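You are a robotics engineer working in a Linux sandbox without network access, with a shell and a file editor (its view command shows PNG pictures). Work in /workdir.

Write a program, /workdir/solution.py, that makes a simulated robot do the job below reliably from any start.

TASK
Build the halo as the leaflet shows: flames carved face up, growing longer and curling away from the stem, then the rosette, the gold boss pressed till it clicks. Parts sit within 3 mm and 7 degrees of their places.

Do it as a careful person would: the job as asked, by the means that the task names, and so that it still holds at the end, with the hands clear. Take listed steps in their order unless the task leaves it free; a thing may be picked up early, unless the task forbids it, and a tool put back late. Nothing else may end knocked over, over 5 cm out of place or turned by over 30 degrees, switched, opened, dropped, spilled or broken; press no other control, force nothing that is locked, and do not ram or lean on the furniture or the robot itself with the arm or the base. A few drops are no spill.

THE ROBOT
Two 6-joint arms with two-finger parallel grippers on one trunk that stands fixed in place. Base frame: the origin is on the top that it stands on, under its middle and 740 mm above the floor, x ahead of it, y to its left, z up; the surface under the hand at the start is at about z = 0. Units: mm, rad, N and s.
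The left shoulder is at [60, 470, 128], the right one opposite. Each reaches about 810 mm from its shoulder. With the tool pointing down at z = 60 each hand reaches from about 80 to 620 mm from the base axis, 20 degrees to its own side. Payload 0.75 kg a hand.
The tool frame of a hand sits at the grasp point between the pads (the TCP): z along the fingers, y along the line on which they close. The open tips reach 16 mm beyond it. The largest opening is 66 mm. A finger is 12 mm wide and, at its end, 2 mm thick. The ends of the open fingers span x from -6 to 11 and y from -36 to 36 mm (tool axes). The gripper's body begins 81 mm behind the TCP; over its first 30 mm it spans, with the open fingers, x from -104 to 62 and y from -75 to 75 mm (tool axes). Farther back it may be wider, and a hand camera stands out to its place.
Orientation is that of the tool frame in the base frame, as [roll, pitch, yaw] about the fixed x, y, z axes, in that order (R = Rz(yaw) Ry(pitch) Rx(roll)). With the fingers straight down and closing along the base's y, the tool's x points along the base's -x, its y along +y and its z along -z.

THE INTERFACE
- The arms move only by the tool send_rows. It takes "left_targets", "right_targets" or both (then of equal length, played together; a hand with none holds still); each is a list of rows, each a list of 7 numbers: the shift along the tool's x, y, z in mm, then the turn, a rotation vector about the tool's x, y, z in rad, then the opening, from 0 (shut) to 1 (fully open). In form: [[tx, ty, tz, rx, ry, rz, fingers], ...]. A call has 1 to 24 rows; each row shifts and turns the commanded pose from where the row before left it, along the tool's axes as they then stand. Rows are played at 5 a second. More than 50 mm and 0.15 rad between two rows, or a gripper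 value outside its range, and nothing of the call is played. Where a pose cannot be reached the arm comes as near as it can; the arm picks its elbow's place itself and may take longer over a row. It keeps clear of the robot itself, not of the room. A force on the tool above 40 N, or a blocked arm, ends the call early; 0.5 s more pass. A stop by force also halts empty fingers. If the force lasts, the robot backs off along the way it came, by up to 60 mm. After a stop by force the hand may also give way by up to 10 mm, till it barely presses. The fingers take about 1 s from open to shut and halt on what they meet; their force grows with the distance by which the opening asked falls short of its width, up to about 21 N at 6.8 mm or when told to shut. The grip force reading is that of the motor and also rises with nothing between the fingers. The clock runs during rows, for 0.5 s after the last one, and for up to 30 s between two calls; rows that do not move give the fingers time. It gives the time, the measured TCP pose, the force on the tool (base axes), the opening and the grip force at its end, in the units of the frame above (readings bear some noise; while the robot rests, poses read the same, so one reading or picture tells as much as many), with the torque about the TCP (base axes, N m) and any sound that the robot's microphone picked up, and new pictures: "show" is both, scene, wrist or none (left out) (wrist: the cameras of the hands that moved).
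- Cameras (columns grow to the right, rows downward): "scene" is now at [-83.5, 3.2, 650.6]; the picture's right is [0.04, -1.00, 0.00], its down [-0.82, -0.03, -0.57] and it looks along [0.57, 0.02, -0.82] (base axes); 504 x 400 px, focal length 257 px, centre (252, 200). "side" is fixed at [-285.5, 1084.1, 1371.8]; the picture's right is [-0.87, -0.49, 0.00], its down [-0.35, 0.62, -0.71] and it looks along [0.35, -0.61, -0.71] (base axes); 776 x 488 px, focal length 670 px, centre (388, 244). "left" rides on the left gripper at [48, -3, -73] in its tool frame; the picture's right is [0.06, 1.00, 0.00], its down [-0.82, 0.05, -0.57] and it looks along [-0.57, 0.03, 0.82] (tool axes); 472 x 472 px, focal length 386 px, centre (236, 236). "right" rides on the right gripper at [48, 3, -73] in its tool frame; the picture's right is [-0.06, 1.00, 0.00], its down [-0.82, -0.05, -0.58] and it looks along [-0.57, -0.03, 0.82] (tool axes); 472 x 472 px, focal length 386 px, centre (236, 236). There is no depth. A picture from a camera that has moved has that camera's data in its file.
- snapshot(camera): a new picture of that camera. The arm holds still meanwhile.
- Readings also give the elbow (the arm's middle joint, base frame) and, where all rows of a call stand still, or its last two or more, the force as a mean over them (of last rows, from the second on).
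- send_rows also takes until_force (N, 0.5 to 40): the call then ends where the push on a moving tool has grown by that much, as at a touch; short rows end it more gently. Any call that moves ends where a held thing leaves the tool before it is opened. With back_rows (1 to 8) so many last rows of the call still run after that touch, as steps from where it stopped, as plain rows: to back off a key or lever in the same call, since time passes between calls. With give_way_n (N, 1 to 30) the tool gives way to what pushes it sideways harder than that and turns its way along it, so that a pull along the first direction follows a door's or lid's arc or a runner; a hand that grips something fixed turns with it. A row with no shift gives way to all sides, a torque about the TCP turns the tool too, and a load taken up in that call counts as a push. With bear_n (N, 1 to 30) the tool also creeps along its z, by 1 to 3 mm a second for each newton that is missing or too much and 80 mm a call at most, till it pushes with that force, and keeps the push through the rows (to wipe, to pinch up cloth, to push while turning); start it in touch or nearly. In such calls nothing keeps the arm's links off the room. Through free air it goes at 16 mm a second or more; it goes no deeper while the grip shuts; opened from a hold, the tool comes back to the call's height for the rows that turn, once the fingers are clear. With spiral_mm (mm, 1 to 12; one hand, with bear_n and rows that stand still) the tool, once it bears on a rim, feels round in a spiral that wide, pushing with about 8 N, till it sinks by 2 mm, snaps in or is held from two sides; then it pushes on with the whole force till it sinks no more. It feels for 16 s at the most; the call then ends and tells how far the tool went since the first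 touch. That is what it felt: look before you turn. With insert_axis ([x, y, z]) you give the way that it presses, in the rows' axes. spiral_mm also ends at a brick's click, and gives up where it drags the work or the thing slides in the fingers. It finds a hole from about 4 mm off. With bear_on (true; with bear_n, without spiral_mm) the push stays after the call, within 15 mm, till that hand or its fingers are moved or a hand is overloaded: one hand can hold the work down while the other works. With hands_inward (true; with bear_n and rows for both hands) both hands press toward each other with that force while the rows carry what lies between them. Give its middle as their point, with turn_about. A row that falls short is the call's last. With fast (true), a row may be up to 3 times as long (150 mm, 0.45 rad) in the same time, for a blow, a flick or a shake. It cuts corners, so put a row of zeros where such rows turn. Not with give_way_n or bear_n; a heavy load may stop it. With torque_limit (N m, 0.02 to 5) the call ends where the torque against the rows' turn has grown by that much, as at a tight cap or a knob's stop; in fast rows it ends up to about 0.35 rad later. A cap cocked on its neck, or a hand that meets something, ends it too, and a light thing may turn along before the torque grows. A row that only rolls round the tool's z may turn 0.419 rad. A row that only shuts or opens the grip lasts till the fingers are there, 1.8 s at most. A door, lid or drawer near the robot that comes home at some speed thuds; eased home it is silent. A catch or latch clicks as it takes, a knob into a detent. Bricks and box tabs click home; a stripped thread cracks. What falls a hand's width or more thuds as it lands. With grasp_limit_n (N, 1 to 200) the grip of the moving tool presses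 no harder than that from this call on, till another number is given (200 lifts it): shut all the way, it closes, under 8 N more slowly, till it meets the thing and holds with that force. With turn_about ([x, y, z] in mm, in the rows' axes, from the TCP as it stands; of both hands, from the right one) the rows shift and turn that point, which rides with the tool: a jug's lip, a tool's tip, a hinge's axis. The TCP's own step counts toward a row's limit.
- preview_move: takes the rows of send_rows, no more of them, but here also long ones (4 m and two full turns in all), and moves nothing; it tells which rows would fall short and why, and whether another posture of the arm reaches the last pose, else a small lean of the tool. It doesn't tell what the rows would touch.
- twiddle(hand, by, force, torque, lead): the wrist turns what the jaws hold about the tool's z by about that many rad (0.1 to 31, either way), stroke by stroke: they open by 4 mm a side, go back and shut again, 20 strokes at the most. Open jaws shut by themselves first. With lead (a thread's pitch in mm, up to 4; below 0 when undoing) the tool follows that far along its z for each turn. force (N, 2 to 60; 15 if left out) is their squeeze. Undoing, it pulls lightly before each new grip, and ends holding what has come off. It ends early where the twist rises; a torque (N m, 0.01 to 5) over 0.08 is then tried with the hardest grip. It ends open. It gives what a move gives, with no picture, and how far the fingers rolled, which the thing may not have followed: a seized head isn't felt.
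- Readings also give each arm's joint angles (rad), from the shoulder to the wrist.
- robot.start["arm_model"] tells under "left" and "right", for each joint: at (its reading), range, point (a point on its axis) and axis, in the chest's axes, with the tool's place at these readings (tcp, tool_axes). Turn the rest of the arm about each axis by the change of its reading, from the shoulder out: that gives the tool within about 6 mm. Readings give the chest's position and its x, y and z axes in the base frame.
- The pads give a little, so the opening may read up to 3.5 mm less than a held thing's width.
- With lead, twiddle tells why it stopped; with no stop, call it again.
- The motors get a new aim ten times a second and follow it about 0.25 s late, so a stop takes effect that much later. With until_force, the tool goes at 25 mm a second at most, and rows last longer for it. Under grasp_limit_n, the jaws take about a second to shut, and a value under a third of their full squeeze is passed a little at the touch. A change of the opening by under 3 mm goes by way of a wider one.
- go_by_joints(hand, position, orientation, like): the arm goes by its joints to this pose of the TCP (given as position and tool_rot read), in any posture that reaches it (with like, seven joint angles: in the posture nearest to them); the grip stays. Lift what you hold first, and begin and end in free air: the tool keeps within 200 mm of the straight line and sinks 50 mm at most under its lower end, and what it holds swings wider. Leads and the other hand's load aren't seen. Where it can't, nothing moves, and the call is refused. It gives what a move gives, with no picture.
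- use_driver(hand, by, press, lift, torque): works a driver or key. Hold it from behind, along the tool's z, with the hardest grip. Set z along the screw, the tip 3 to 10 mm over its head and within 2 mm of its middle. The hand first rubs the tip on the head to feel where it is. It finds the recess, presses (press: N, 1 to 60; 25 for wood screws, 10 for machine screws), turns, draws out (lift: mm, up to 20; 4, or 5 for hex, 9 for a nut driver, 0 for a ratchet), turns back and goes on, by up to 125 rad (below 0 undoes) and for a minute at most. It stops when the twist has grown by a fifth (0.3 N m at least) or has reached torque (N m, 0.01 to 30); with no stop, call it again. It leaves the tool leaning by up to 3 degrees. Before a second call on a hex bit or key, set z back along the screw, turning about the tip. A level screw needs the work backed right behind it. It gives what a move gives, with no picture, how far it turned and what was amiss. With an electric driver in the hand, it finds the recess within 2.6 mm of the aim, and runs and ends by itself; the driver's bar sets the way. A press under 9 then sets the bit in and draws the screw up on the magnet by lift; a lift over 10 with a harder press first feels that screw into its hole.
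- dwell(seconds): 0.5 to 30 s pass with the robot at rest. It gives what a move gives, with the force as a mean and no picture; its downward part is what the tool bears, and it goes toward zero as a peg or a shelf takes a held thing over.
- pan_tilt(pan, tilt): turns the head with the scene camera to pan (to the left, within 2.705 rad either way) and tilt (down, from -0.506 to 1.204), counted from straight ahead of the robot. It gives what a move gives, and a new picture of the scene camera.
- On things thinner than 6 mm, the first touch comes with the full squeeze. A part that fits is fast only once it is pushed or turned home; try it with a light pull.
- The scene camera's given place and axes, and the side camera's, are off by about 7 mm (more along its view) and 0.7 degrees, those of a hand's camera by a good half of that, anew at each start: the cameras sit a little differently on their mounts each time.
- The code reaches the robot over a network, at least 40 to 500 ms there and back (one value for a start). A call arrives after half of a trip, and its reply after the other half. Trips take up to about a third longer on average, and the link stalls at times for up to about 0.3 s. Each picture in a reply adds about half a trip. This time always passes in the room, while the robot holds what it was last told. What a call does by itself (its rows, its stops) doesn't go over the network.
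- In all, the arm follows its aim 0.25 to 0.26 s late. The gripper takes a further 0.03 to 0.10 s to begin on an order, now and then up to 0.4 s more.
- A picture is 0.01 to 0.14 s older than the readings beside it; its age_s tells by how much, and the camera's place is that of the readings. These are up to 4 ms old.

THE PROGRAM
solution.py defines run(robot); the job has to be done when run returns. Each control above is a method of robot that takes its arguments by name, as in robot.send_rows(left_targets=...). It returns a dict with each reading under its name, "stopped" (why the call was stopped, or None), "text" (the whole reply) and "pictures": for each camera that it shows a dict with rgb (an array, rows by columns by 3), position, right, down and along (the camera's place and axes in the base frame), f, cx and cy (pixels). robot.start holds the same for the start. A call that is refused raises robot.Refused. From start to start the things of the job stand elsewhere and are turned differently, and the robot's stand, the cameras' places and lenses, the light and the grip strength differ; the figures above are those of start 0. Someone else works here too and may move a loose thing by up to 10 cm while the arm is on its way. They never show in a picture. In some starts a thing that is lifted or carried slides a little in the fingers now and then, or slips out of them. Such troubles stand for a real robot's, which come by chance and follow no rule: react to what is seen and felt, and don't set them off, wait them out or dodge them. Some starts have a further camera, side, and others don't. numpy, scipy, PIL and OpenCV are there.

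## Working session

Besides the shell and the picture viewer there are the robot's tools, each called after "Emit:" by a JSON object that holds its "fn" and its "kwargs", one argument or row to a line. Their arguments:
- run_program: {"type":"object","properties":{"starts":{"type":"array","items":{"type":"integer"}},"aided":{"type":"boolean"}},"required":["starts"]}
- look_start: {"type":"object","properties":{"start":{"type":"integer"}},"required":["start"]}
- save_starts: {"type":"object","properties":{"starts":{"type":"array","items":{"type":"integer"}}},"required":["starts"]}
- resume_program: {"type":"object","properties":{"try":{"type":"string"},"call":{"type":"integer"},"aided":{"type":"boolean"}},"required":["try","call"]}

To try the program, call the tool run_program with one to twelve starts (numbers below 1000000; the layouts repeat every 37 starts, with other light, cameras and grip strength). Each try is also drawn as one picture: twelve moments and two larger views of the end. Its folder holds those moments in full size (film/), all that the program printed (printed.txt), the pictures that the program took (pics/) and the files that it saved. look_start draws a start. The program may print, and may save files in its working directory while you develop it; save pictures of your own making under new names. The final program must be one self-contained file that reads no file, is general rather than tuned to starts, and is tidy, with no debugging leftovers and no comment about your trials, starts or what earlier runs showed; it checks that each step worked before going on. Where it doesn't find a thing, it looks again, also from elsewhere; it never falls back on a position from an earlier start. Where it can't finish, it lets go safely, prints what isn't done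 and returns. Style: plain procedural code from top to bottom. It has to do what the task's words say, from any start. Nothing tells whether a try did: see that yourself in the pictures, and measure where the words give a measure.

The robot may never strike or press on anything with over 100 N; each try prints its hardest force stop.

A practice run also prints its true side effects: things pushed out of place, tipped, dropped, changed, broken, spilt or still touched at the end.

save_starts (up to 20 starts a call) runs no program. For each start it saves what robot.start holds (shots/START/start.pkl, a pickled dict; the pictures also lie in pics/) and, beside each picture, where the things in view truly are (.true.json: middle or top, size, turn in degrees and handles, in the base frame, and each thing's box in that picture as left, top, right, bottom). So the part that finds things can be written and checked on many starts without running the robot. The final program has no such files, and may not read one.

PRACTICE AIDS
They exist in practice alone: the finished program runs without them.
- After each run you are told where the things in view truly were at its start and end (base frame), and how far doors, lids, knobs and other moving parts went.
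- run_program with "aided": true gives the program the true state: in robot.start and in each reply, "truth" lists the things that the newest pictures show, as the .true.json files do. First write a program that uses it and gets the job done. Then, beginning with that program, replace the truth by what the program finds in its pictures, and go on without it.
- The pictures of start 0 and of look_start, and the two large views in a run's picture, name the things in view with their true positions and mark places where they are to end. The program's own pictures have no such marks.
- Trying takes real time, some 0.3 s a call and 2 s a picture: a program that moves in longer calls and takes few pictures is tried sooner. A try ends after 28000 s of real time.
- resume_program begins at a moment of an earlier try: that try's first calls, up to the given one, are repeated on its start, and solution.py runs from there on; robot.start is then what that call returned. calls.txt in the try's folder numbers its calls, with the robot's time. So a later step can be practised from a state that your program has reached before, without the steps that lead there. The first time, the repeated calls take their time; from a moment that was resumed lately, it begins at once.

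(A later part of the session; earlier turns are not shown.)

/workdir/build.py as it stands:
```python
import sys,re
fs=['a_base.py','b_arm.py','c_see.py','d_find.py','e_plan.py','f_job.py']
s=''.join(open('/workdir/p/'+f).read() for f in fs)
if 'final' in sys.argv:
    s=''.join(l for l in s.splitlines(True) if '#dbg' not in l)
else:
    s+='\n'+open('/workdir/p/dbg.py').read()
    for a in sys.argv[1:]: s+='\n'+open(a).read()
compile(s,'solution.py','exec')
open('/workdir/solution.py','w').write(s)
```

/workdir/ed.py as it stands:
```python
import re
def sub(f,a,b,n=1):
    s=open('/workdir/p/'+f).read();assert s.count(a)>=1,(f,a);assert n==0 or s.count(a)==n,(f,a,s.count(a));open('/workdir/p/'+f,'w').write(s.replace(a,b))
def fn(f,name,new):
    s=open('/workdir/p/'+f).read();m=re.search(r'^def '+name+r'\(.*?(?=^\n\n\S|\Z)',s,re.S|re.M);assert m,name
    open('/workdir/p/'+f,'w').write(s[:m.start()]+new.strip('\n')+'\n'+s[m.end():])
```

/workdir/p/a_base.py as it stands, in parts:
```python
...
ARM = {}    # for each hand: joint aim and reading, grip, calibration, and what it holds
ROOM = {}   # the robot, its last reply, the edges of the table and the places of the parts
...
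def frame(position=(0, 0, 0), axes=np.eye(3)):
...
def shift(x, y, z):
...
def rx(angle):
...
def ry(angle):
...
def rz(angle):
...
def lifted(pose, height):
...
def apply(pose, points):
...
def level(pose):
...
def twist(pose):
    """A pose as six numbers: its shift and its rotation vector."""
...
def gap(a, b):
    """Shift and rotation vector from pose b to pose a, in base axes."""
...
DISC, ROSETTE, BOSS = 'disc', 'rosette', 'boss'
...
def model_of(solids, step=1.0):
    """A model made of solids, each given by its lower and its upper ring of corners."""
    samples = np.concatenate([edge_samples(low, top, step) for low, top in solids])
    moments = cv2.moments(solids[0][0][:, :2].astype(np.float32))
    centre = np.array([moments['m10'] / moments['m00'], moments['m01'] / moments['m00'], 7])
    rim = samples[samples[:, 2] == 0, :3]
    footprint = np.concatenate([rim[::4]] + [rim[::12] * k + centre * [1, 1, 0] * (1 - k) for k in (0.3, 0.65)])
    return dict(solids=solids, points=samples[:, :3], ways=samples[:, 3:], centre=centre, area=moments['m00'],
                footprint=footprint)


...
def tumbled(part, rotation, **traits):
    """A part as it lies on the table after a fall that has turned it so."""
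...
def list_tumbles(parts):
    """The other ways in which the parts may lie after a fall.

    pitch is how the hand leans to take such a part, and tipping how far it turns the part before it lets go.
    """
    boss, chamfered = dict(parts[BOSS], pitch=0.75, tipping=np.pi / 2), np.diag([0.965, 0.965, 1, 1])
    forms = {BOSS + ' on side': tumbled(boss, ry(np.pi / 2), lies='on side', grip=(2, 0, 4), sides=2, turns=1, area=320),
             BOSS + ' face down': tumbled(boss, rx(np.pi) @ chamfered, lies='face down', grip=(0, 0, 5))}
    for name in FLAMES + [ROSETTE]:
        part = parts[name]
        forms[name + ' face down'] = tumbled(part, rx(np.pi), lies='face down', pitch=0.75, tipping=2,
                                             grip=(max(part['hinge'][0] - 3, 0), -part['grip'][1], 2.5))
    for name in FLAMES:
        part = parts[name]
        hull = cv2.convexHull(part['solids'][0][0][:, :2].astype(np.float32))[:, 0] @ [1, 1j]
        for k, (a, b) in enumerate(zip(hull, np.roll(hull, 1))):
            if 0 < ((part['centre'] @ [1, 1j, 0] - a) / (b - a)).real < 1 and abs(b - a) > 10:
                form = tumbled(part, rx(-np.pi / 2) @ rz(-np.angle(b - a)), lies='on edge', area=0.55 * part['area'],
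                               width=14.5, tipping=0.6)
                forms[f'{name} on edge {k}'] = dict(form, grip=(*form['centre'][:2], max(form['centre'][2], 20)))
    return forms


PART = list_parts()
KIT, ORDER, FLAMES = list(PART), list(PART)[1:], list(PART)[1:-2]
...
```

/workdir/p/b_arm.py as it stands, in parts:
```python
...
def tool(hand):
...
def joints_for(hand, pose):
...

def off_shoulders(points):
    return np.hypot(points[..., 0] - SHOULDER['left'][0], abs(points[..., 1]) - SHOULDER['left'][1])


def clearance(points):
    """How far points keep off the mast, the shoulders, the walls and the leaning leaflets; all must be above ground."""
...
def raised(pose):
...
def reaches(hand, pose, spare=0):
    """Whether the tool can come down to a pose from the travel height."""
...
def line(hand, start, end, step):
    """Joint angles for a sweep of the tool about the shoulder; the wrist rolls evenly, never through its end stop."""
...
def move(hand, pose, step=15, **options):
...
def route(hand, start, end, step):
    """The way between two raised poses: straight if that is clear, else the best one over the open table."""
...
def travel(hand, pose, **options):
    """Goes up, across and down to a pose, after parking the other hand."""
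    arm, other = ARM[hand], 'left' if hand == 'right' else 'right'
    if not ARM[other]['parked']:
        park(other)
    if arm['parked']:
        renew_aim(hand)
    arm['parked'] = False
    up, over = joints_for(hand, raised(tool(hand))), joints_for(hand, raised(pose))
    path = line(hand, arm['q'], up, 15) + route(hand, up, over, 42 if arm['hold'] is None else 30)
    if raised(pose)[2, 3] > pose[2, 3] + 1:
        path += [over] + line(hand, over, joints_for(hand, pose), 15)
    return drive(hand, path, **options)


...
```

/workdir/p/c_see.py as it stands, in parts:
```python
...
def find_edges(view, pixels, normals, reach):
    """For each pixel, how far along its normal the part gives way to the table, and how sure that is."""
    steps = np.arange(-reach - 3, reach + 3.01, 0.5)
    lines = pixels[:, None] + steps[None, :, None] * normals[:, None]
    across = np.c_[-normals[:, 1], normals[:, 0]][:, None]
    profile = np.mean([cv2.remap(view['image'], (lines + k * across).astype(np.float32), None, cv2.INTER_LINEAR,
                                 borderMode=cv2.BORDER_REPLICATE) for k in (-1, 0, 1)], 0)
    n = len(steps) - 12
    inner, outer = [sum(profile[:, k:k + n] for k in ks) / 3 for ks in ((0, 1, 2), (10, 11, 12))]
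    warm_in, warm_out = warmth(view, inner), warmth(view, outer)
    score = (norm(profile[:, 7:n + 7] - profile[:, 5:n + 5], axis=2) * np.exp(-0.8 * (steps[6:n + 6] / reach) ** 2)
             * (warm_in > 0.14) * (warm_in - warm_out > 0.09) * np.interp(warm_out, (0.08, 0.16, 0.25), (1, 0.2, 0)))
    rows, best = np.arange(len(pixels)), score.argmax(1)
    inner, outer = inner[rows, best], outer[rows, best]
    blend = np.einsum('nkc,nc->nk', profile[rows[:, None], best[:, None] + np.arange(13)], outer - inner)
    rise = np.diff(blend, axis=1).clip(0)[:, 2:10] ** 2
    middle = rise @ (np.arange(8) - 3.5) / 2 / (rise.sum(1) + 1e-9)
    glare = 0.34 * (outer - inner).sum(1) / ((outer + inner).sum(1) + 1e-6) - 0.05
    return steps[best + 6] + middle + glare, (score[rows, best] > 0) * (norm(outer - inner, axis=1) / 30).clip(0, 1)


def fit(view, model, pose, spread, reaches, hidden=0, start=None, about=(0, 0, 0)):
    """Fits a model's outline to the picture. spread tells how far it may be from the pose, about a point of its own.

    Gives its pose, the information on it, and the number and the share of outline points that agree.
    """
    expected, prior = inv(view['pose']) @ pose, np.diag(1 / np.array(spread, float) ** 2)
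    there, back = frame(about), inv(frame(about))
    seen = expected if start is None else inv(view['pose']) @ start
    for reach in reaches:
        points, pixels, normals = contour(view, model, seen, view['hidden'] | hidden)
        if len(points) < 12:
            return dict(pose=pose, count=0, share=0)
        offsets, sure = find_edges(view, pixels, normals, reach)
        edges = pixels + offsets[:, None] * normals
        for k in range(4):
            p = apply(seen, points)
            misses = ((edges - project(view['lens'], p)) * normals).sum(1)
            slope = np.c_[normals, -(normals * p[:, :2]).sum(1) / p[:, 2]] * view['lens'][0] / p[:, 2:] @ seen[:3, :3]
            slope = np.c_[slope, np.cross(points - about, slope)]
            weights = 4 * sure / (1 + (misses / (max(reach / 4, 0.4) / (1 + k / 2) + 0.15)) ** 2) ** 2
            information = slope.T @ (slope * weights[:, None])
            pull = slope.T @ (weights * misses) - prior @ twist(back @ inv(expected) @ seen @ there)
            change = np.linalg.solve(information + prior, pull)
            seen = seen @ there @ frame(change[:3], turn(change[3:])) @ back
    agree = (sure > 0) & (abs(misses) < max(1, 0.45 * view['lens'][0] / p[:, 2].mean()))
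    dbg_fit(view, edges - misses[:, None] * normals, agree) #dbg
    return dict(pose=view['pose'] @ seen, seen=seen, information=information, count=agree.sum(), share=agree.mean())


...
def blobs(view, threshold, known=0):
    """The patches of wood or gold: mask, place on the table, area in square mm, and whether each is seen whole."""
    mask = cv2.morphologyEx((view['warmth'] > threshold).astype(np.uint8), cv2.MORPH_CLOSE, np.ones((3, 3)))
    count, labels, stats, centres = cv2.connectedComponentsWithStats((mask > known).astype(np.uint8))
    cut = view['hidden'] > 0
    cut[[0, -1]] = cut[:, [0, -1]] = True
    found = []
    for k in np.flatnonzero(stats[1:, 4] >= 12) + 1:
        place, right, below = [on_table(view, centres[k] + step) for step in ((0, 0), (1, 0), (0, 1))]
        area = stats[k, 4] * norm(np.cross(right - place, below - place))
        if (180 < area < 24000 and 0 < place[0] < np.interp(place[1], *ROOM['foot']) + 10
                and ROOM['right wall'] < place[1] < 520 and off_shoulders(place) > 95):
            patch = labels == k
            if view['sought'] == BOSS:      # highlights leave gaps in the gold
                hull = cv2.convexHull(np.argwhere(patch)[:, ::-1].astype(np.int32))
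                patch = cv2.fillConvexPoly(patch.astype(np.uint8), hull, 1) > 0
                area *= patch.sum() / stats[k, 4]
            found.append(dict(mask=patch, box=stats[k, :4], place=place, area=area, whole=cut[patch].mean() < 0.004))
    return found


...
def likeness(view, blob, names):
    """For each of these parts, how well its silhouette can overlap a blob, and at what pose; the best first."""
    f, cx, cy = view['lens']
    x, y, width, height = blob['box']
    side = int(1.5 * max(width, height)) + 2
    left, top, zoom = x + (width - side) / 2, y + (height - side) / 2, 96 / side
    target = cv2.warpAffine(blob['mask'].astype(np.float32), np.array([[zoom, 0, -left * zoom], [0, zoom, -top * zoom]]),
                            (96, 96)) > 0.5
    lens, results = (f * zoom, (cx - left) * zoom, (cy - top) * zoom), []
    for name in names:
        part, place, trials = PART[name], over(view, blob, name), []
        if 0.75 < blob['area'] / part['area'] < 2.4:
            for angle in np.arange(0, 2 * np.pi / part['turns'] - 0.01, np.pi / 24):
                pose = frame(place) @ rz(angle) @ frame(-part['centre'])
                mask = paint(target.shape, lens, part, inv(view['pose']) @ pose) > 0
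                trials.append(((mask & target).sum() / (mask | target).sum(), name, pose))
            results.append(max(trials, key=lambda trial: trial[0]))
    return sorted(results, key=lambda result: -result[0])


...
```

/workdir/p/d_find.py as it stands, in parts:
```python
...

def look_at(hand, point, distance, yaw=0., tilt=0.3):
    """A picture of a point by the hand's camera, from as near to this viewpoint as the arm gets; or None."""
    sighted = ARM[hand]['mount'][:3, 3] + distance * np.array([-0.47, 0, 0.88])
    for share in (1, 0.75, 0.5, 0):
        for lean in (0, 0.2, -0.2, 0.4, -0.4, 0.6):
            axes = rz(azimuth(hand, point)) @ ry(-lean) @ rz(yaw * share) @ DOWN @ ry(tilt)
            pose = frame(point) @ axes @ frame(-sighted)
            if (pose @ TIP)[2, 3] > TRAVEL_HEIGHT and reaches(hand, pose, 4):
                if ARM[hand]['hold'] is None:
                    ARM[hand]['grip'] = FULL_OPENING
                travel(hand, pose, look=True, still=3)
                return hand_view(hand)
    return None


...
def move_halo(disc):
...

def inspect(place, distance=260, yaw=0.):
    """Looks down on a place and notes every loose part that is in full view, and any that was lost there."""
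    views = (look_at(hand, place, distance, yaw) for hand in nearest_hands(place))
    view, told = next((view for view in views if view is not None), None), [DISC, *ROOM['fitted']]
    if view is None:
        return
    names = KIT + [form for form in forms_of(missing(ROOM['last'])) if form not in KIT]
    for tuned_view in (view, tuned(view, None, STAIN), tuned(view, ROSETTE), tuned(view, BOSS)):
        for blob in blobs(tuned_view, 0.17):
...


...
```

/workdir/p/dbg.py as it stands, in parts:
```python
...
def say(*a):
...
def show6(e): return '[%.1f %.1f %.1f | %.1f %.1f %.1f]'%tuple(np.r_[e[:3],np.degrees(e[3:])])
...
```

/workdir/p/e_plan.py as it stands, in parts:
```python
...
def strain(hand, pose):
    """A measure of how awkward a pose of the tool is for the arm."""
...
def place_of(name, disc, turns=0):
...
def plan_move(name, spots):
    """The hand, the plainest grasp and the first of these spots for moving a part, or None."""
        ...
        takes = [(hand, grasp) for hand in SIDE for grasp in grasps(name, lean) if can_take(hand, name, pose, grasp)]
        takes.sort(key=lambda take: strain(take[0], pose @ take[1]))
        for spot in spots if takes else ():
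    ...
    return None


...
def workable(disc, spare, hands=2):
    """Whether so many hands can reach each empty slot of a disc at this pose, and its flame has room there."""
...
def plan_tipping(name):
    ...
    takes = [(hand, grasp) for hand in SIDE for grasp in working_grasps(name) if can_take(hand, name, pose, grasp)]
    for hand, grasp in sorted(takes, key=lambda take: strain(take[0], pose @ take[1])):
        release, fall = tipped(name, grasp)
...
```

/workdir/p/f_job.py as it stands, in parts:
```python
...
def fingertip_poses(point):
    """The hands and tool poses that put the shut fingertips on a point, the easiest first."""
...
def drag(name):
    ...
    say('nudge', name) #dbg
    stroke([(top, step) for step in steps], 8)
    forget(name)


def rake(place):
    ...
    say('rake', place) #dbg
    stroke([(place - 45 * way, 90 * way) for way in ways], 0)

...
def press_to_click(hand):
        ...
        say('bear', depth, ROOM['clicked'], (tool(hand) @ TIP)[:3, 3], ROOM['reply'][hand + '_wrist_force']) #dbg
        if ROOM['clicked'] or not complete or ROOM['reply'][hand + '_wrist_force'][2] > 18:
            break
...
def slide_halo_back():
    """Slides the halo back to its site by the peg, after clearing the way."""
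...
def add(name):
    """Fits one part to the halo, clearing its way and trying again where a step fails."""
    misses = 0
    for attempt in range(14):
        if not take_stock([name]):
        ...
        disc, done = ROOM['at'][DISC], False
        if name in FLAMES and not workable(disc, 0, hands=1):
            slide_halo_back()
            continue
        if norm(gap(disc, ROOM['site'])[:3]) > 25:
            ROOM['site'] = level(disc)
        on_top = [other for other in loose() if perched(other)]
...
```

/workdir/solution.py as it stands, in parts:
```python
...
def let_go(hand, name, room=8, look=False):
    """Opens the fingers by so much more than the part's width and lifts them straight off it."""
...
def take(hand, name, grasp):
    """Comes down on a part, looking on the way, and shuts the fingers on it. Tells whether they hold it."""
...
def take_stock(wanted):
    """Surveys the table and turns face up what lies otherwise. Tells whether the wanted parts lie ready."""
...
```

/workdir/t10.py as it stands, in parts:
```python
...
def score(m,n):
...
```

```bash
cd /workdir; cat > /tmp/x.py <<'E'
from ed import *
sub('a_base.py',"""    footprint = np.concatenate([rim[::4]] + [rim[::12] * k + centre * [1, 1, 0] * (1 - k) for k in (0.3, 0.65)])""","""    inner = [rim[::12] * k + centre * [1, 1, 0] * (1 - k) for k in (0.3, 0.65)]""")
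sub('a_base.py',"footprint=footprint)","footprint=np.concatenate([rim[::4], *inner]))")
sub('a_base.py',"""    forms = {BOSS + ' on side': tumbled(boss, ry(np.pi / 2), lies='on side', grip=(2, 0, 4), sides=2, turns=1, area=320),
             BOSS + ' face down': tumbled(boss, rx(np.pi) @ chamfered, lies='face down', grip=(0, 0, 5))}""",
"""    forms = {'boss on side': tumbled(boss, ry(np.pi / 2), lies='on side', grip=(2, 0, 4), sides=2, turns=1, area=320),
             'boss face down': tumbled(boss, rx(np.pi) @ chamfered, lies='face down', grip=(0, 0, 5))}""")
sub('b_arm.py',"""    up, over = joints_for(hand, raised(tool(hand))), joints_for(hand, raised(pose))
    path = line(hand, arm['q'], up, 15) + route(hand, up, over, 42 if arm['hold'] is None else 30)""","""    up, above = joints_for(hand, raised(tool(hand))), joints_for(hand, raised(pose))
    path = line(hand, arm['q'], up, 15) + route(hand, up, above, 42 if arm['hold'] is None else 30)""")
sub('b_arm.py',"path += [over] + line(hand, over, joints_for(hand, pose), 15)","path += [above] + line(hand, above, joints_for(hand, pose), 15)")
sub('c_see.py',"    middle = rise @","    fraction = rise @")
sub('c_see.py',"steps[best + 6] + middle + glare, (score[rows, best] > 0) * (norm(outer - inner, axis=1) / 30).clip(0, 1)","steps[best + 6] + fraction + glare, (score[rows, best] > 0) * (norm(outer - inner, axis=1) / 30).clip(0, 1)")
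sub('c_see.py',"def fit(view, model, pose, spread, reaches,","def fit(view, model, pose, spread, searches,")
sub('c_see.py',"    for reach in reaches:","    for reach in searches:")
sub('c_see.py',"""    Gives its pose, the information on it,""","""    searches tells for each round how many pixels off an edge is sought.
    Gives the pose, the information on it,""")
sub('c_see.py',"    count, labels, stats, centres = cv2","    _, labels, stats, centres = cv2")
sub('c_see.py',"""    target = cv2.warpAffine(blob['mask'].astype(np.float32), np.array([[zoom, 0, -left * zoom], [0, zoom, -top * zoom]]),
                            (96, 96)) > 0.5""","""    crop = zoom * np.array([[1, 0, -left], [0, 1, -top]])
    target = cv2.warpAffine(blob['mask'].astype(np.float32), crop, (96, 96)) > 0.5""")
sub('d_find.py',"def look_at(hand, point, distance, yaw","def look_at(hand, point, away, yaw")
sub('d_find.py',"[:3, 3] + distance * np.array","[:3, 3] + away * np.array")
sub('d_find.py',"def inspect(place, distance=260","def inspect(place, away=260")
sub('d_find.py',"look_at(hand, place, distance, yaw)","look_at(hand, place, away, yaw)")
sub('e_plan.py',"takes.sort(key=lambda take: strain(take[0], pose @ take[1]))","takes.sort(key=lambda way: strain(way[0], pose @ way[1]))")
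sub('e_plan.py',"sorted(takes, key=lambda take: strain(take[0], pose @ take[1]))","sorted(takes, key=lambda way: strain(way[0], pose @ way[1]))")
E
python3 /tmp/x.py; python3 build.py final;  awk 'length>120{print FILENAME": "FNR": "length}' solution.py; grep -n -B3 -A1 "^# -----" solution.py | grep -v "^--" | cut -c1-90 | head -60
cat > eH.py <<'E'
# stress test: the halo is slid to an awkward place after some flames
_add=add
RNG=np.random.default_rng(int.from_bytes(os.urandom(3),'big'))
def add(name):
    if name in ('left medium flame','left tiny flame') and take_stock([name]):
        disc=ROOM['at'][DISC]
        for k in range(200):
            a=RNG.uniform(0,6.28);T=shift(100*np.cos(a),100*np.sin(a),0)@disc@rz(RNG.uniform(-.5,.5))
            if not workable(T,0,hands=1) and all(clearance(apply(place_of(n,T),PART[n]['footprint']))>0 for n in [DISC]+ROOM['fitted']):
                plan=plan_move(DISC,[T])
                if plan is not None:
                    hand,grasp,_=plan;say('SHOVE',show6(twist(T)))
                    if take(hand,DISC,grasp):
                        move(hand,T@inv(level(tool(hand)@ARM[hand]['hold']))@tool(hand),5);let_go(hand,DISC)
                    move_halo(disc);break
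        else: say('NO SHOVE')
    return _add(name)
E
python3 build.py eH.py
```

```text
14-ROOM = {}   # the robot, its last reply, the edges of the table and the places of the p
15-
16-
17:# ---------------------------------------------------------------- rigid motions
18-
84-    return twist(frame(a[:3, 3] - b[:3, 3], a[:3, :3] @ b[:3, :3].T))
85-
86-
87:# ---------------------------------------------------------------- the parts
88-
236-                     for name in [DISC, *names] for solid in PART[name]['solids']], 1.
237-
238-
239:# ---------------------------------------------------------------- the arms
240-
490-    return send(hand, aims, still=0, **options)
491-
492-
493:# ---------------------------------------------------------------- pictures
494-
838-    ROOM['covered'] = grid[::2, ::2][~table[::2, ::2]]
839-
840-
841:# ---------------------------------------------------------------- finding the parts
842-
1160-        if good(found) and faces(view, name, found['pose']):
1161-            return found['pose']
1162-    return None
1163:# ---------------------------------------------------------------- planning
1164-
1325-            if can_take(hand, name, spot, frame(25 * fall) @ release) and reaches(han
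1326-                return hand, grasp, spot
1327-    return None
1328:# ---------------------------------------------------------------- handling
1329-
1557-    return False
1558-
1559-
1560:# ---------------------------------------------------------------- fitting
1561-
1738-    return seat(hand, name)
1739-
1740-
1741:# ---------------------------------------------------------------- the job
1742-
```

```bash
cd /workdir; sed -i "s#^s=''.join(open('/workdir/p/'+f).read() for f in fs)#s='\\\\n\\\\n\\\\n'.join(open('/workdir/p/'+f).read().strip('\\\\n') for f in fs)+'\\\\n'#" build.py; cat build.py | head -4; python3 build.py eH.py
```

```text
import sys,re
fs=['a_base.py','b_arm.py','c_see.py','d_find.py','e_plan.py','f_job.py']
s='\n\n\n'.join(open('/workdir/p/'+f).read().strip('\n') for f in fs)+'\n'
if 'final' in sys.argv:
```

Emit:
{"fn": "run_program", "kwargs": {
  "starts": [115,116,117,118],
  "aided": true
}}

```text
start 115: the program ran to its end; ended at 1631 s after 483 calls; force stops 0; side effects: none; picture: runs/038_start115/film.png
truly, at the start (base frame, mm): halo disc middle [273.0, 39.0, 19.0], turned -90.0 degrees; crown flame middle [383.0, -257.0, 8.0], turned 104.0 degrees; left long flame middle [343.0, 178.0, 8.0], turned 29.0 degrees; right long flame middle [286.0, -246.0, 8.0], turned 141.0 degrees; left medium flame middle [472.0, 390.0, 8.0], turned -12.0 degrees; right medium flame middle [243.0, 235.0, 8.0], turned 78.0 degrees; left short flame middle [69.0, -279.0, 8.0], turned -113.0 degrees; right short flame middle [393.0, 312.0, 8.0], turned 126.0 degrees; left tiny flame middle [157.0, 249.0, 8.0], turned -47.0 degrees; right tiny flame middle [266.0, -91.0, 8.0], turned -92.0 degrees; lotus rosette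 middle [193.0, -114.0, 7.0], turned 19.0 degrees; gold boss middle [133.0, 46.0, 9.0], turned -29.0 degrees; lantern roof middle [315.0, 545.0, 32.0], turned -90.0 degrees; bud finial middle [190.0, 450.0, 21.0], turned -90.0 degrees; battery candle middle [190.0, 650.0, 31.0], turned -90.0 degrees; lantern leaflet middle [569.0, 790.0, 133.0], turned -90.0 degrees
truly, at the end (base frame, mm): halo disc middle [268.0, 10.0, 19.0], turned -54.0 degrees; crown flame middle [369.0, 83.0, 8.0], turned 37.0 degrees; left long flame middle [322.0, 111.0, 8.0], turned 72.0 degrees; right long flame middle [381.0, 29.0, 8.0], turned 0.0 degrees; left medium flame middle [265.0, 107.0, 8.0], turned 108.0 degrees; right medium flame middle [360.0, -24.0, 8.0], turned -36.0 degrees; left short flame middle [225.0, 73.0, 8.0], turned 143.0 degrees; right short flame middle [315.0, -51.0, 8.0], turned -72.0 degrees; left tiny flame middle [215.0, 26.0, 8.0], turned 179.0 degrees; right tiny flame middle [267.0, -46.0, 8.0], turned -108.0 degrees; lotus rosette middle [289.0, 25.0, 23.0], turned 36.0 degrees; gold boss middle [289.0, 25.0, 38.0], turned -87.0 degrees; lantern roof middle [315.0, 545.0, 32.0], turned -90.0 degrees; bud finial middle [190.0, 450.0, 21.0], turned -90.0 degrees; battery candle middle [190.0, 650.0, 31.0], turned -90.0 degrees; lantern base middle [285.0, 790.0, 20.0], turned -90.0 degrees
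The halo is built and the boss has clicked.

start 116: the program ran to its end; ended at 1650 s after 452 calls; force stops 0; side effects: none; picture: runs/038_start116/film.png
truly, at the start (base frame, mm): halo disc middle [319.0, -10.0, 19.0], turned -90.0 degrees; crown flame middle [443.0, -141.0, 8.0], turned -166.0 degrees; left long flame middle [389.0, 144.0, 8.0], turned -36.0 degrees; right long flame middle [263.0, -394.0, 8.0], turned 9.0 degrees; left medium flame middle [467.0, 277.0, 8.0], turned 147.0 degrees; right medium flame middle [336.0, -132.0, 8.0], turned -78.0 degrees; left short flame middle [408.0, -227.0, 8.0], turned -90.0 degrees; right short flame middle [256.0, 113.0, 8.0], turned 105.0 degrees; left tiny flame middle [345.0, 350.0, 8.0], turned -119.0 degrees; right tiny flame middle [160.0, -104.0, 8.0], turned 22.0 degrees; lotus rosette middle [328.0, -233.0, 7.0], turned -62.0 degrees; gold boss middle [471.0, 96.0, 9.0], turned 167.0 degrees; lantern roof middle [365.0, 545.0, 32.0], turned -90.0 degrees; bud finial middle [240.0, 450.0, 21.0], turned -90.0 degrees; battery candle middle [240.0, 650.0, 31.0], turned -90.0 degrees; lantern base middle [335.0, 790.0, 20.0], turned -90.0 degrees
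truly, at the end (base frame, mm): halo disc middle [315.0, 27.0, 19.0], turned 83.0 degrees; crown flame middle [191.0, 42.0, 8.0], turned 173.0 degrees; left long flame middle [207.0, -11.0, 8.0], turned -151.0 degrees; right long flame middle [219.0, 90.0, 8.0], turned 137.0 degrees; left medium flame middle [251.0, -47.0, 8.0], turned -115.0 degrees; right medium flame middle [270.0, 114.0, 8.0], turned 101.0 degrees; left short flame middle [303.0, -49.0, 8.0], turned -80.0 degrees; right short flame middle [322.0, 104.0, 8.0], turned 65.0 degrees; left tiny flame middle [343.0, -21.0, 8.0], turned -43.0 degrees; right tiny flame middle [353.0, 68.0, 8.0], turned 29.0 degrees; lotus rosette middle [289.0, 30.0, 23.0], turned -51.0 degrees; gold boss middle [289.0, 30.0, 38.0], turned 126.0 degrees; bud finial middle [240.0, 450.0, 21.0], turned -90.0 degrees; lantern roof middle [365.0, 545.0, 32.0], turned -90.0 degrees; battery candle middle [240.0, 650.0, 31.0], turned -90.0 degrees; lantern base middle [335.0, 790.0, 20.0], turned -90.0 degrees
The halo is built and the boss has clicked.

start 117: the program ran to its end; ended at 1708 s after 509 calls; force stops 0; side effects: none; picture: runs/038_start117/film.png
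truly, at the start (base frame, mm): halo disc middle [363.0, -49.0, 19.0], turned 137.0 degrees; crown flame middle [446.0, -379.0, 8.0], turned -19.0 degrees; left long flame middle [385.0, 171.0, 8.0], turned -90.0 degrees; right long flame middle [600.0, -271.0, 8.0], turned -9.0 degrees; left medium flame middle [405.0, 271.0, 8.0], turned -154.0 degrees; right medium flame middle [188.0, 79.0, 8.0], turned -169.0 degrees; left short flame middle [191.0, -340.0, 8.0], turned 67.0 degrees; right short flame middle [203.0, 347.0, 8.0], turned 7.0 degrees; left tiny flame middle [88.0, 146.0, 8.0], turned 170.0 degrees; right tiny flame middle [99.0, -229.0, 8.0], turned 170.0 degrees; lotus rosette middle [176.0, -107.0, 7.0], turned -143.0 degrees; gold boss middle [491.0, 298.0, 9.0], turned -177.0 degrees; lantern roof middle [365.0, 545.0, 32.0], turned -90.0 degrees; bud finial middle [240.0, 450.0, 21.0], turned -90.0 degrees; battery candle middle [240.0, 650.0, 31.0], turned -90.0 degrees; lantern base middle [335.0, 790.0, 20.0], turned -90.0 degrees
truly, at the end (base frame, mm): halo disc middle [180.0, -7.0, 19.0], turned -72.0 degrees; crown flame middle [298.0, 29.0, 8.0], turned 17.0 degrees; left long flame middle [262.0, 72.0, 8.0], turned 53.0 degrees; right long flame middle [293.0, -25.0, 8.0], turned -19.0 degrees; left medium flame middle [207.0, 86.0, 8.0], turned 90.0 degrees; right medium flame middle [256.0, -68.0, 8.0], turned -55.0 degrees; left short flame middle [159.0, 66.0, 8.0], turned 126.0 degrees; right short flame middle [205.0, -80.0, 8.0], turned -90.0 degrees; left tiny flame middle [134.0, 25.0, 8.0], turned 162.0 degrees; right tiny flame middle [161.0, -60.0, 8.0], turned -126.0 degrees; lotus rosette middle [204.0, 0.0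, 23.0], turned -73.0 degrees; gold boss middle [204.0, 0.0, 38.0], turned 146.0 degrees; bud finial middle [240.0, 450.0, 21.0], turned -90.0 degrees; lantern roof middle [365.0, 545.0, 32.0], turned -90.0 degrees; battery candle middle [240.0, 650.0, 31.0], turned -90.0 degrees; lantern base middle [335.0, 790.0, 20.0], turned -90.0 degrees
The halo is built and the boss has clicked.

start 118: the program ran to its end; ended at 2069 s after 585 calls; force stops 7, the hardest at 50 N; side effects: none; picture: runs/038_start118/film.png
truly, at the start (base frame, mm): halo disc middle [332.0, 51.0, 19.0], turned -87.0 degrees; crown flame middle [163.0, -38.0, 8.0], turned -141.0 degrees; left long flame middle [214.0, 286.0, 8.0], turned 171.0 degrees; right long flame middle [328.0, -159.0, 8.0], turned 101.0 degrees; left medium flame middle [455.0, 397.0, 8.0], turned -177.0 degrees; right medium flame middle [101.0, 71.0, 8.0], turned -69.0 degrees; left short flame middle [419.0, -357.0, 8.0], turned -171.0 degrees; right short flame middle [221.0, 392.0, 8.0], turned -165.0 degrees; left tiny flame middle [347.0, 217.0, 8.0], turned -47.0 degrees; right tiny flame middle [167.0, -189.0, 8.0], turned 166.0 degrees; lotus rosette middle [317.0, -307.0, 7.0], turned 11.0 degrees; gold boss middle [163.0, 114.0, 9.0], turned 92.0 degrees; halo leaflet middle [576.0, -44.0, 133.0], turned -91.0 degrees
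truly, at the end (base frame, mm): halo disc middle [199.0, 119.0, 19.0], turned 153.0 degrees; crown flame middle [143.0, 8.0, 8.0], turned -117.0 degrees; left long flame middle [198.0, 4.0, 8.0], turned -81.0 degrees; right long flame middle [108.0, 50.0, 8.0], turned -152.0 degrees; left medium flame middle [247.0, 34.0, 8.0], turned -45.0 degrees; right medium flame middle [102.0, 107.0, 8.0], turned 172.0 degrees; left short flame middle [266.0, 82.0, 8.0], turned -9.0 degrees; right short flame middle [130.0, 151.0, 8.0], turned 136.0 degrees; left tiny flame middle [254.0, 129.0, 8.0], turned 27.0 degrees; right tiny flame middle [319.0, 236.0, 8.0], turned -42.0 degrees; lotus rosette middle [317.0, -307.0, 7.0], turned 11.0 degrees; gold boss middle [164.0, 169.0, 9.0], turned 58.0 degrees; bud finial middle [240.0, 450.0, 21.0], turned -90.0 degrees; lantern roof middle [365.0, 545.0, 32.0], turned -90.0 degrees; battery candle middle [240.0, 650.0, 31.0], turned -90.0 degrees; lantern base middle [335.0, 790.0, 20.0], turned -90.0 degrees
Not done: right tiny flame, rosette, boss
```

```bash
cd /workdir; bash res.sh 038; for d in runs/038*; do echo $d; grep -h "SHOVE\|slide halo\|halo moved" $d/log.txt | sed 's/ flame//' | cut -c1-110; done; r=runs/038_start118; grep "^##\|STOP " $r/log.txt | grep -v "STOP?\|TRUE" | tail -75 | cut -c1-150
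```

```text
038_start115 11 1.2mm left long flame 1.0deg t1631 | pick 21 ins 15 nudge 0 sweep 0 press 4 route 0 stop -1 thud 0 pop 0 [] The halo is built and the boss has clicked.
038_start116 11 1.3mm right tiny flame 1.0deg t1649 | pick 21 ins 11 nudge 1 sweep 0 press 2 route 0 stop -1 thud 0 pop 0 [] The halo is built and the boss has clicked.
038_start117 11 1.9mm crown flame 1.0deg t1708 | pick 20 ins 13 nudge 3 sweep 17 press 3 route 0 stop -1 thud 0 pop 0 [] The halo is built and the boss has clicked.
038_start118 11 423.5mm rosette 141.0deg t2069 | pick 24 ins 17 nudge 8 sweep 6 press 3 route 0 stop 8 thud 0 pop 0 [] Not done: right tiny flame, rosette, boss
runs/038_start115
## 217 SHOVE [293.0 37.2 -0.5 | 0.0 0.0 42.1]
## 227 halo moved [90.8 37.6 0.5 | 0.0 0.0 17.2]
## 351 SHOVE [229.9 -40.8 0.4 | 0.0 0.0 25.2]
## 361 halo moved [-53.3 -71.5 -0.4 | 0.0 0.0 -5.7]
## 363 slide halo right
runs/038_start116
## 160 SHOVE [291.0 27.4 -1.3 | -0.0 -0.0 -177.9]
## 170 halo moved [86.5 31.0 1.3 | 0.0 0.0 8.6]
## 314 SHOVE [375.4 57.1 0.2 | -0.0 -0.0 -176.6]
## 323 halo moved [89.1 27.6 -0.2 | 0.0 0.0 8.6]
## 325 slide halo left
runs/038_start117
## 238 SHOVE [292.6 37.3 0.2 | 0.0 0.0 9.1]
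## 247 halo moved [93.7 41.2 -0.2 | 0.0 0.0 -8.6]
## 249 slide halo left
## 360 SHOVE [234.9 -91.0 -0.3 | 0.0 0.0 24.9]
## 370 halo moved [36.9 -91.3 0.3 | 0.0 0.0 8.6]
## 373 slide halo right
runs/038_start118
## 174 SHOVE [123.0 -52.0 -0.1 | -0.0 -0.0 -138.0]
## 183 halo moved [-81.1 -51.2 0.1 | 0.0 0.0 -5.7]
## 197 slide halo right
## 339 SHOVE [187.8 95.1 0.5 | -0.0 -0.0 -114.2]
## 348 halo moved [-19.0 95.0 -0.5 | 0.0 0.0 11.5]
## 263 seated right medium flame 134 0.99 [-0.2 -0.2 0.5 | -0.4 0.2 -1.1]
## 263 saved right medium flame done
## 266 pick left short flame right [9.0 -1.2 18.5 | 0.0 0.0 180.0]
## 271 put left short flame right [400.9 -378.2 0.0 | 0.0 0.0 56.1]
## 278 pick left short flame right [16.0 -1.2 18.5 | 0.0 0.0 0.0]
## 284 pick left short flame right [16.0 -1.2 18.5 | 0.0 0.0 0.0]
## 288 insert left short flame right
## 304 straighten [0.9 5.2 0.3 | 0.0 0.0 1.2]
## 307 seated left short flame 131 0.96 [-0.4 0.3 1.9 | 0.5 4.5 0.1]
## 310 pressed left short flame [2.0 1.9 0.1 | 0.7 -0.5 0.1]
## 312 seated left short flame 130 0.96 [-0.2 0.4 -0.5 | 1.2 1.3 0.2]
## 312 saved left short flame done
## 314 pick right short flame left [16.0 1.2 18.5 | 0.0 0.0 0.0]
## 320 insert right short flame left
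## 333 straighten [-0.2 7.7 -0.4 | 0.0 0.0 -3.1]
## 336 seated right short flame 128 0.98 [0.1 -0.3 -1.2 | -0.4 1.8 -1.2]
## 336 saved right short flame done
## 339 SHOVE [187.8 95.1 0.5 | -0.0 -0.0 -114.2]
## 339 pick disc left [1.8 3.0 36.0 | 0.0 0.0 60.0]
## 348 halo moved [-19.0 95.0 -0.5 | 0.0 0.0 11.5]
## 350 pick left tiny flame left [13.8 -1.2 18.5 | 0.0 0.0 0.0]
## 354 insert left tiny flame left
## 367 seated left tiny flame 97 0.99 [-0.0 0.0 -0.1 | -0.4 1.5 0.5]
## 367 saved left tiny flame done
## 369 nudge right tiny flame
## 369 stroke right [ 166.5 -193.    14. ] [15.3 37.   0. ]
372 r t1324 [ 166.9 -191.9   15.7] F [1.3, 3.7, 0.6] op 0.1   STOP stopped in row 12 (right hand): the force on the tool passed its limit at 44 N (the
## 378 pick right tiny flame left [22.1 -1.0 20.6 | 7.8 34.3 -2.4]
## 385 put right tiny flame left [322.8 233.3 0.0 | 0.0 0.0 -41.6]
## 392 pick right tiny flame left [13.8 1.2 18.5 | 0.0 0.0 0.0]
## 397 insert right tiny flame left
## 399 put right tiny flame left [322.8 233.1 0.0 | 0.0 0.0 -42.0]
## 409 pick right tiny flame left [13.8 1.2 18.5 | 0.0 0.0 0.0]
## 413 insert right tiny flame left
## 426 insert right tiny flame left
## 427 put right tiny flame left [322.1 233.3 0.0 | 0.0 0.0 -42.2]
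## 437 pick right tiny flame left [13.8 1.2 18.5 | 0.0 0.0 0.0]
## 441 insert right tiny flame left
## 458 insert right tiny flame left
## 459 put right tiny flame left [319.9 234.6 0.0 | 0.0 0.0 -42.5]
## 469 pick right tiny flame left [13.8 1.2 18.5 | 0.0 0.0 0.0]
## 473 insert right tiny flame left
## 475 put right tiny flame left [319.3 235.4 0.0 | 0.0 0.0 -42.8]
## 485 pick right tiny flame left [13.8 1.2 18.5 | 0.0 0.0 0.0]
## 489 insert right tiny flame left
## 499 insert right tiny flame left
## 510 insert right tiny flame left
## 521 put right tiny flame left [318.3 235.5 0.0 | 0.0 0.0 -42.6]
## 531 nudge boss
## 531 stroke left [166.3 111.3  14. ] [28.3 28.3  0. ]
## 537 sweep [166.3 111.3   0. ] [('boss', ([162.0, 169.0, 9.0], 59.0, 'tilt', 0, [0.0, 17.0]))]
## 539 nudge boss
## 539 stroke left [164.9 167.3  14. ] [ 0. 40.  0.]
541 l t1922 [164.2 166.9  18. ] F [2.0, -3.9, 1.8] op 0.7   STOP stopped in row 10 (left hand): the force on the tool passed its limit at 50 N (the re
## 545 sweep [164.9 167.3   0. ] [('boss', ([162.0, 169.0, 9.0], 59.0, 'tilt', 0, [0.0, 17.0]))]
## 547 nudge boss
## 547 stroke left [165.2 166.4  14. ] [ 0. 40.  0.]
549 l t1949 [165.  165.5  17.9] F [1.5, -3.5, 1.5] op 0.1   STOP stopped in row 10 (left hand): the force on the tool passed its limit at 49 N (the re
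## 553 sweep [165.2 166.4   0. ] [('boss', ([162.0, 170.0, 9.0], 59.0, 'tilt', 0, [0.0, 17.0]))]
## 555 nudge boss
## 555 stroke left [165.  166.4  14. ] [ 0. 40.  0.]
557 l t1976 [165.3 165.   17.8] F [0.5, -0.8, 1.3] op 0.2   STOP stopped in row 10 (left hand): the force on the tool passed its limit at 47 N (the re
## 561 sweep [165.  166.4   0. ] [('boss', ([162.0, 169.0, 9.0], 59.0, 'tilt', 0, [0.0, 17.0]))]
## 563 nudge boss
## 563 stroke left [165.  166.2  14. ] [ 0. 40.  0.]
565 l t2004 [164.6 165.4  17.7] F [1.0, -3.3, 0.6] op 0.2   STOP stopped in row 10 (left hand): the force on the tool passed its limit at 46 N (the re
## 569 sweep [165.  166.2   0. ] [('boss', ([162.0, 169.0, 9.0], 59.0, 'tilt', 0, [0.0, 17.0]))]
## 571 nudge boss
## 571 stroke left [165.3 166.1  14. ] [ 0. 40.  0.]
573 l t2031 [165.5 165.7  17.9] F [1.8, -2.7, 2.2] op 0.1   STOP stopped in row 11 (left hand): the force on the tool passed its limit at 44 N (the re
## 577 sweep [165.3 166.1   0. ] [('boss', ([162.0, 169.0, 9.0], 59.0, 'tilt', 0, [0.0, 17.0]))]
## 579 nudge boss
## 579 stroke left [165.5 166.5  14. ] [ 0. 40.  0.]
581 l t2059 [163.2 165.6  17.8] F [1.1, -3.2, 1.3] op 2.3   STOP stopped in row 10 (left hand): the force on the tool passed its limit at 48 N (the re
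## 584 END real 1582 s cpu 180 s
```

```bash
cd /workdir; for d in runs/0{28,29,30,31,32,35,36}_*; do grep -h "halo moved\|drift" $d/log.txt | grep -v "drift \[-\?0\.. -\?0\.. " | grep -v "drift \[-\?[0-3]\.. -\?[0-3]\.. " | sed "s#^#${d:5} #" | cut -c1-100; done; r=runs/038_start118; awk -v a=392 -v b=428 '/^[0-9]+ /{n=$1} n>=a&&n<=b' $r/log.txt | grep -v "miss\|tipping\|like\|faces" | cut -c1-170 | head -70
```

```text
028_start10 ## 87 halo moved [-49.2 40.1 0.0 | 0.0 0.0 0.0]
028_start12 ## 21 halo moved [-16.1 -63.4 0.0 | 0.0 0.0 -5.7]
029_start16 ## 106 halo moved [79.1 11.3 0.0 | 0.0 0.0 0.0]
030_start3 ## 22 drift [-33.6 -45.3 0.0 | 0.0 0.0 0.0]
031_start12 ## 22 drift [48.6 -85.5 0.0 | 0.0 0.0 -2.9]
031_start17 ## 44 halo moved [219.4 32.7 -99.0 | 0.0 0.0 172.5]
031_start17 ## 53 halo moved [215.4 36.5 -99.0 | 0.0 0.0 172.5]
031_start19 ## 22 drift [-67.4 -23.7 0.0 | 0.0 0.0 0.0]
035_start12 ## 22 drift [4.3 -0.1 0.0 | 0.0 0.0 0.0]
035_start23 ## 81 halo moved [286.4 -7.0 -99.0 | 0.0 0.0 -75.0]
035_start42 ## 22 drift [-4.0 0.0 0.0 | 0.0 0.0 0.0]
036_start103 ## 22 drift [52.4 -40.4 0.0 | 0.0 0.0 -5.7]
036_start37 ## 66 halo moved [402.6 -37.3 -99.0 | 0.0 0.0 0.0]
392 head
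   head sees halo [0.1 0.0 -0.1 | 0.0 0.0 0.0]
## 392 pick right tiny flame left [13.8 1.2 18.5 | 0.0 0.0 0.0]
393 l t1391 [315.9 450.1 212.6] F [6.8, -1.0, 2.1] op 47.8    
394 l t1396 [330.6 228.   31.7] F [1.2, -0.5, 4.1] op 57.0 P   
   sight right tiny flame 185 0.95 [0.2 -0.2 -0.2 | 0.1 0.4 -0.4]
395 l t1399 [330.6 227.7   1.7] F [-0.1, 0.9, 2.7] op 57.0    
396 l t1401 [331.3 227.2   1.4] F [2.8, -0.6, 5.0] op 38.3    
397 l t1403 [330.2 226.9  35.8] F [1.2, -0.1, -6.1] op 38.3 P   
   hold 147 0.96 [0.2 -0.3 -0.1 | 0.1 0.7 0.1] vs grasp [0.1 -0.3 0.8 | -0.1 1.0 -0.3]
## 397 insert right tiny flame left
398 l t1409 [175.3 166.7  61.3] F [4.0, -7.9, -2.2] op 38.3    
399 l t1411 [173.2 167.5  61.5] F [2.3, -6.5, -1.9] op 38.3 P   
   hold 105 0.85 [-2.0 0.3 -1.0 | 0.2 0.2 -2.1] vs grasp [-1.8 0.0 -0.2 | 0.2 1.1 -2.3]
   halo 219 0.92 [-0.4 0.5 -0.4 | 0.4 0.0 0.1] [187.0 93.2 -0.3 | 0.3 -0.4 -116.8]
## 399 put right tiny flame left [322.8 233.1 0.0 | 0.0 0.0 -42.0]
400 l t1417 [329.6 227.8  61.7] F [-5.1, 4.7, -0.4] op 38.3    
401 l t1419 [330.1 228.2  61.9] F [-4.0, 2.4, 0.8] op 38.3 P   
   hold 144 0.96 [-0.2 -0.1 0.4 | -0.1 -0.0 -0.2] vs grasp [-2.0 -0.0 0.2 | 0.1 1.1 -2.5]
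402 l t1422 [332.4 226.1   3.1] F [0.5, -0.9, 4.7] op 38.3    
403 l t1424 [332.6 226.7   2.9] F [-0.8, 1.2, 0.4] op 48.2    
404 l t1427 [331.9 227.4  48. ] F [-0.2, -1.3, -5.3] op 48.2    
405 l t1431 [184.  134.3 163. ] F [-2.1, 8.5, -3.2] op 65.8 P   
   turns 642 [187, 102, 105, 90, 69, 75, 74, 104, 229]
   disc 642 0.78 [0.3 -0.2 -0.6 | 0.2 -0.1 -0.0]
406 l t1437 [315.6 450.1 213.2] F [7.7, -1.0, 2.8] op 65.8    
407 head
   head sees halo [0.0 -0.0 0.0 | 0.0 0.0 0.0]
408 l t1439 [315.2 450.2 213. ] F [6.8, -0.6, 1.8] op 65.8    
409 l t1443 [317.2 247.5  95.7] F [-6.1, 6.8, -2.1] op 65.8 P   
   found right tiny flame [322.3 233.4 -0.8 | 0.4 0.6 -42.2] [329.6 229.9   6.1] ([326.0, 232.0, 8.0], -42.0, 'tilt', 0, [0.0, 16.0])
## 409 pick right tiny flame left [13.8 1.2 18.5 | 0.0 0.0 0.0]
410 l t1447 [329.8 227.5  31.6] F [1.4, 0.1, 3.0] op 57.0 P   
   sight right tiny flame 191 0.97 [-0.1 -0.2 -0.4 | -0.0 0.3 -0.1]
411 l t1450 [330.3 227.3   1.6] F [1.4, -0.1, 3.9] op 57.0    
412 l t1452 [329.7 227.7   0.6] F [1.1, -0.4, 6.0] op 38.4    
413 l t1454 [329.3 227.9  34.6] F [0.2, -0.6, -6.5] op 38.4 P   
   hold 149 0.98 [-0.2 -0.6 -0.0 | -0.2 0.8 -0.1] vs grasp [0.7 -0.4 1.4 | -0.2 0.9 -0.1]
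## 413 insert right tiny flame left
414 l t1460 [175.9 168.7  61.6] F [4.1, -9.1, -1.4] op 38.4    
415 l t1462 [173.7 168.   61.6] F [2.0, -4.7, -3.2] op 38.4 P   
   hold 115 0.88 [0.1 -0.0 -0.2 | -0.1 -0.5 0.0] vs grasp [0.9 -0.4 1.2 | -0.4 0.3 -0.0]
   halo 227 0.92 [-0.3 0.2 -0.3 | 0.4 0.1 0.1] [187.0 93.2 -0.3 | 0.3 -0.4 -116.8]
416 l t1465 [173.3 167.1  25.4] F [0.3, -0.7, 4.2] op 38.4    
417 l t1469 [174.5 164.8  23. ] F [-0.3, -1.4, 1.9] op 38.4    
   off 0 L [-2.2 -0.7 22.1 | -0.0 0.7 -0.3] out 2.3 bias [-0.5  1.  -1.6] grasp [0.9 -0.4 1.2 | -0.4 0.3 -0.0]
418 l t1473 [174.5 167.   21. ] F [-0.4, 0.2, 2.8] op 38.4    
   off 1 L [0.1 -1.0 20.0 | -0.3 0.2 -0.0] out 0.1 bias [-1.   0.9 -2.1] grasp [0.9 -0.4 1.2 | -0.4 0.3 -0.0]
419 l t1478 [174.4 165.7  17.3] F [2.9, -5.1, 7.4] op 38.4 P   
   halo 41 0.93 [0.1 0.4 0.3 | -0.0 0.0 0.5] [187.3 92.9 0.0 | 0.0 0.1 -116.4]
   off 2 P [-0.2 0.1 16.0 | -0.0 -0.1 -0.4] out 0.2 bias [-1.   0.9 -2.1] grasp [1.0 -0.4 1.2 | -0.2 -0.4 0.1]
420 l t1483 [174.4 165.   16.8] F [-0.1, -0.8, 4.7] op 38.6 P   
   halo 32 0.89 [0.1 0.3 0.0 | -0.0 -0.0 0.0] [187.5 92.7 0.1 | -0.0 -0.0 -116.3]
   off 3 P [-0.4 0.3 14.0 | -0.2 -5.4 -1.0] out 0.3 bias [-0.9  1.1 -2.1] grasp [1.5 -0.3 0.3 | -0.2 -6.4 -1.0]
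421 l t1487 [174.4 163.8  15.8] F [2.4, -3.2, 8.2] op 38.6 P   
   hold 54 0.96 [0.3 -0.0 1.7 | 1.0 -1.6 0.2] vs grasp [1.5 -0.3 2.0 | 0.8 -8.0 -0.7]
   halo 21 0.88 [0.2 -0.4 0.1 | -0.0 0.0 -0.1] [187.1 92.6 0.2 | -0.0 0.0 -116.4]
   off 4 P [-1.2 0.3 15.9 | 0.8 -0.9 0.2] out 1.1 bias [-0.9  1.5 -2.1] grasp [1.5 -0.3 2.0 | 0.8 -8.0 -0.7]
422 l t1491 [174.2 163.5  16. ] F [0.4, -0.6, 8.1] op 38.6 P   
   halo 24 0.89 [-0.2 -0.3 -0.1 | 0.0 -0.0 -0.3] [186.9 92.9 0.1 | 0.0 -0.0 -116.7]
   off 5 P [-1.5 0.6 16.5 | 0.0 0.4 0.6] out 1.4 bias [-0.8  2.  -2.1] grasp [1.6 -0.3 2.0 | 1.0 -8.6 -0.8]
423 l t1496 [173.9 163.3  16. ] F [1.5, -5.1, 8.2] op 38.6 P   
   halo 23 0.88 [-0.1 0.5 -0.3 | 0.1 -0.0 0.3] [187.4 92.8 -0.2 | 0.0 -0.1 -116.5]
   off 6 P [-1.4 1.2 17.2 | -0.0 0.8 -0.2] out 1.2 bias [-0.3  2.8 -4. ] grasp [1.7 -0.3 2.0 | 1.0 -8.9 -0.7]
424 l t1500 [172.9 166.5  16. ] F [0.0, -3.9, 3.5] op 38.6    
   off 7 L [1.1 0.6 17.0 | 0.1 -0.1 0.0] out -1.2 bias [ 0.1  2.3 -3. ] grasp [1.7 -0.3 2.0 | 1.0 -8.9 -0.7]
425 l t1506 [173.6 164.1  15.6] F [0.7, -3.4, 9.5] op 38.6 P   
   halo 23 0.82 [0.2 0.0 0.0 | 0.0 0.0 -0.0] [187.3 92.6 -0.2 | 0.0 -0.0 -116.5]
   off 8 P [-0.5 1.4 16.6 | 0.3 -0.3 -0.1] out 0.2 bias [ 0.1  2.3 -3. ] grasp [1.8 -0.3 1.9 | 1.1 -9.8 -0.7]
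426 l t1508 [172.8 167.4  30.4] F [2.0, -1.0, -5.9] op 38.6 P   grep: runs/032_start28/log.txt: No such file or directory
```

```bash
cd /workdir; cat > /tmp/x.py <<'E'
from ed import *
fn('f_job.py','stroke','''
def stroke(ways, depths=(0,)):
    """Draws the shut fingertips along the first of these ways, each a start and a step, that a hand can go.

    They are aimed lower by one depth after the other, until they bear on something.
    """
    for start, step in ways:
        for hand, pose in fingertip_poses(start):
            end = frame(step) @ pose
            if reaches(hand, end):
                say('stroke', hand, start, step) #dbg
                ARM[hand]['grip'] = 0
                travel(hand, lifted(pose, 25), still=4)
                for depth in depths:
                    if not move(hand, lifted(pose, -depth), 4) or push_on(hand) > 11:
                        break
                move(hand, lifted(end, -depth), 4)
                move(hand, lifted(end, 40), 6, still=0)
                return
''')
sub('f_job.py',"stroke([(top, step) for step in steps], 8)","stroke([(top, step) for step in steps], range(-3, 10, 2))")
sub('f_job.py',"stroke([(place - 45 * way, 90 * way) for way in ways], 0)","stroke([(place - 45 * way, 90 * way) for way in ways])")
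sub('f_job.py',"ROOM['reply'][hand + '_wrist_force'][2] > 18","push_on(hand) > 18")
sub('b_arm.py',"def off_shoulders(points):",'''def push_on(hand):
    """The upward force on the tool."""
    return ROOM['reply'][hand + '_wrist_force'][2]


def off_shoulders(points):''')
sub('f_job.py',"""    misses = 0
    for attempt in range(14):""","""    misses, slides = 0, 0
    for attempt in range(18):""")
sub('f_job.py',"""        if name in FLAMES and not workable(disc, 0, hands=1):
            slide_halo_back()
            continue
        if norm(gap(disc, ROOM['site'])[:3]) > 25:
""","""        strayed = norm(gap(disc, ROOM['site'])[:2]) > 25
        if name in FLAMES and slides < 6 and (strayed or not workable(disc, 0, hands=1)):
            slides += 1
            slide_halo_back()
            continue
        if strayed:
""")
E
python3 /tmp/x.py; sed -i "s/if name in ('left medium flame','left tiny flame')/if name in ('crown flame','left short flame')/; s/if not workable(T,0,hands=1) and all/if all/" eH.py; python3 build.py eH.py; awk 'length>120 && !/#dbg/{print FILENAME": "FNR": "length}' p/[a-f]*.py | grep -v dbg.py
```

```text
(no output)
```

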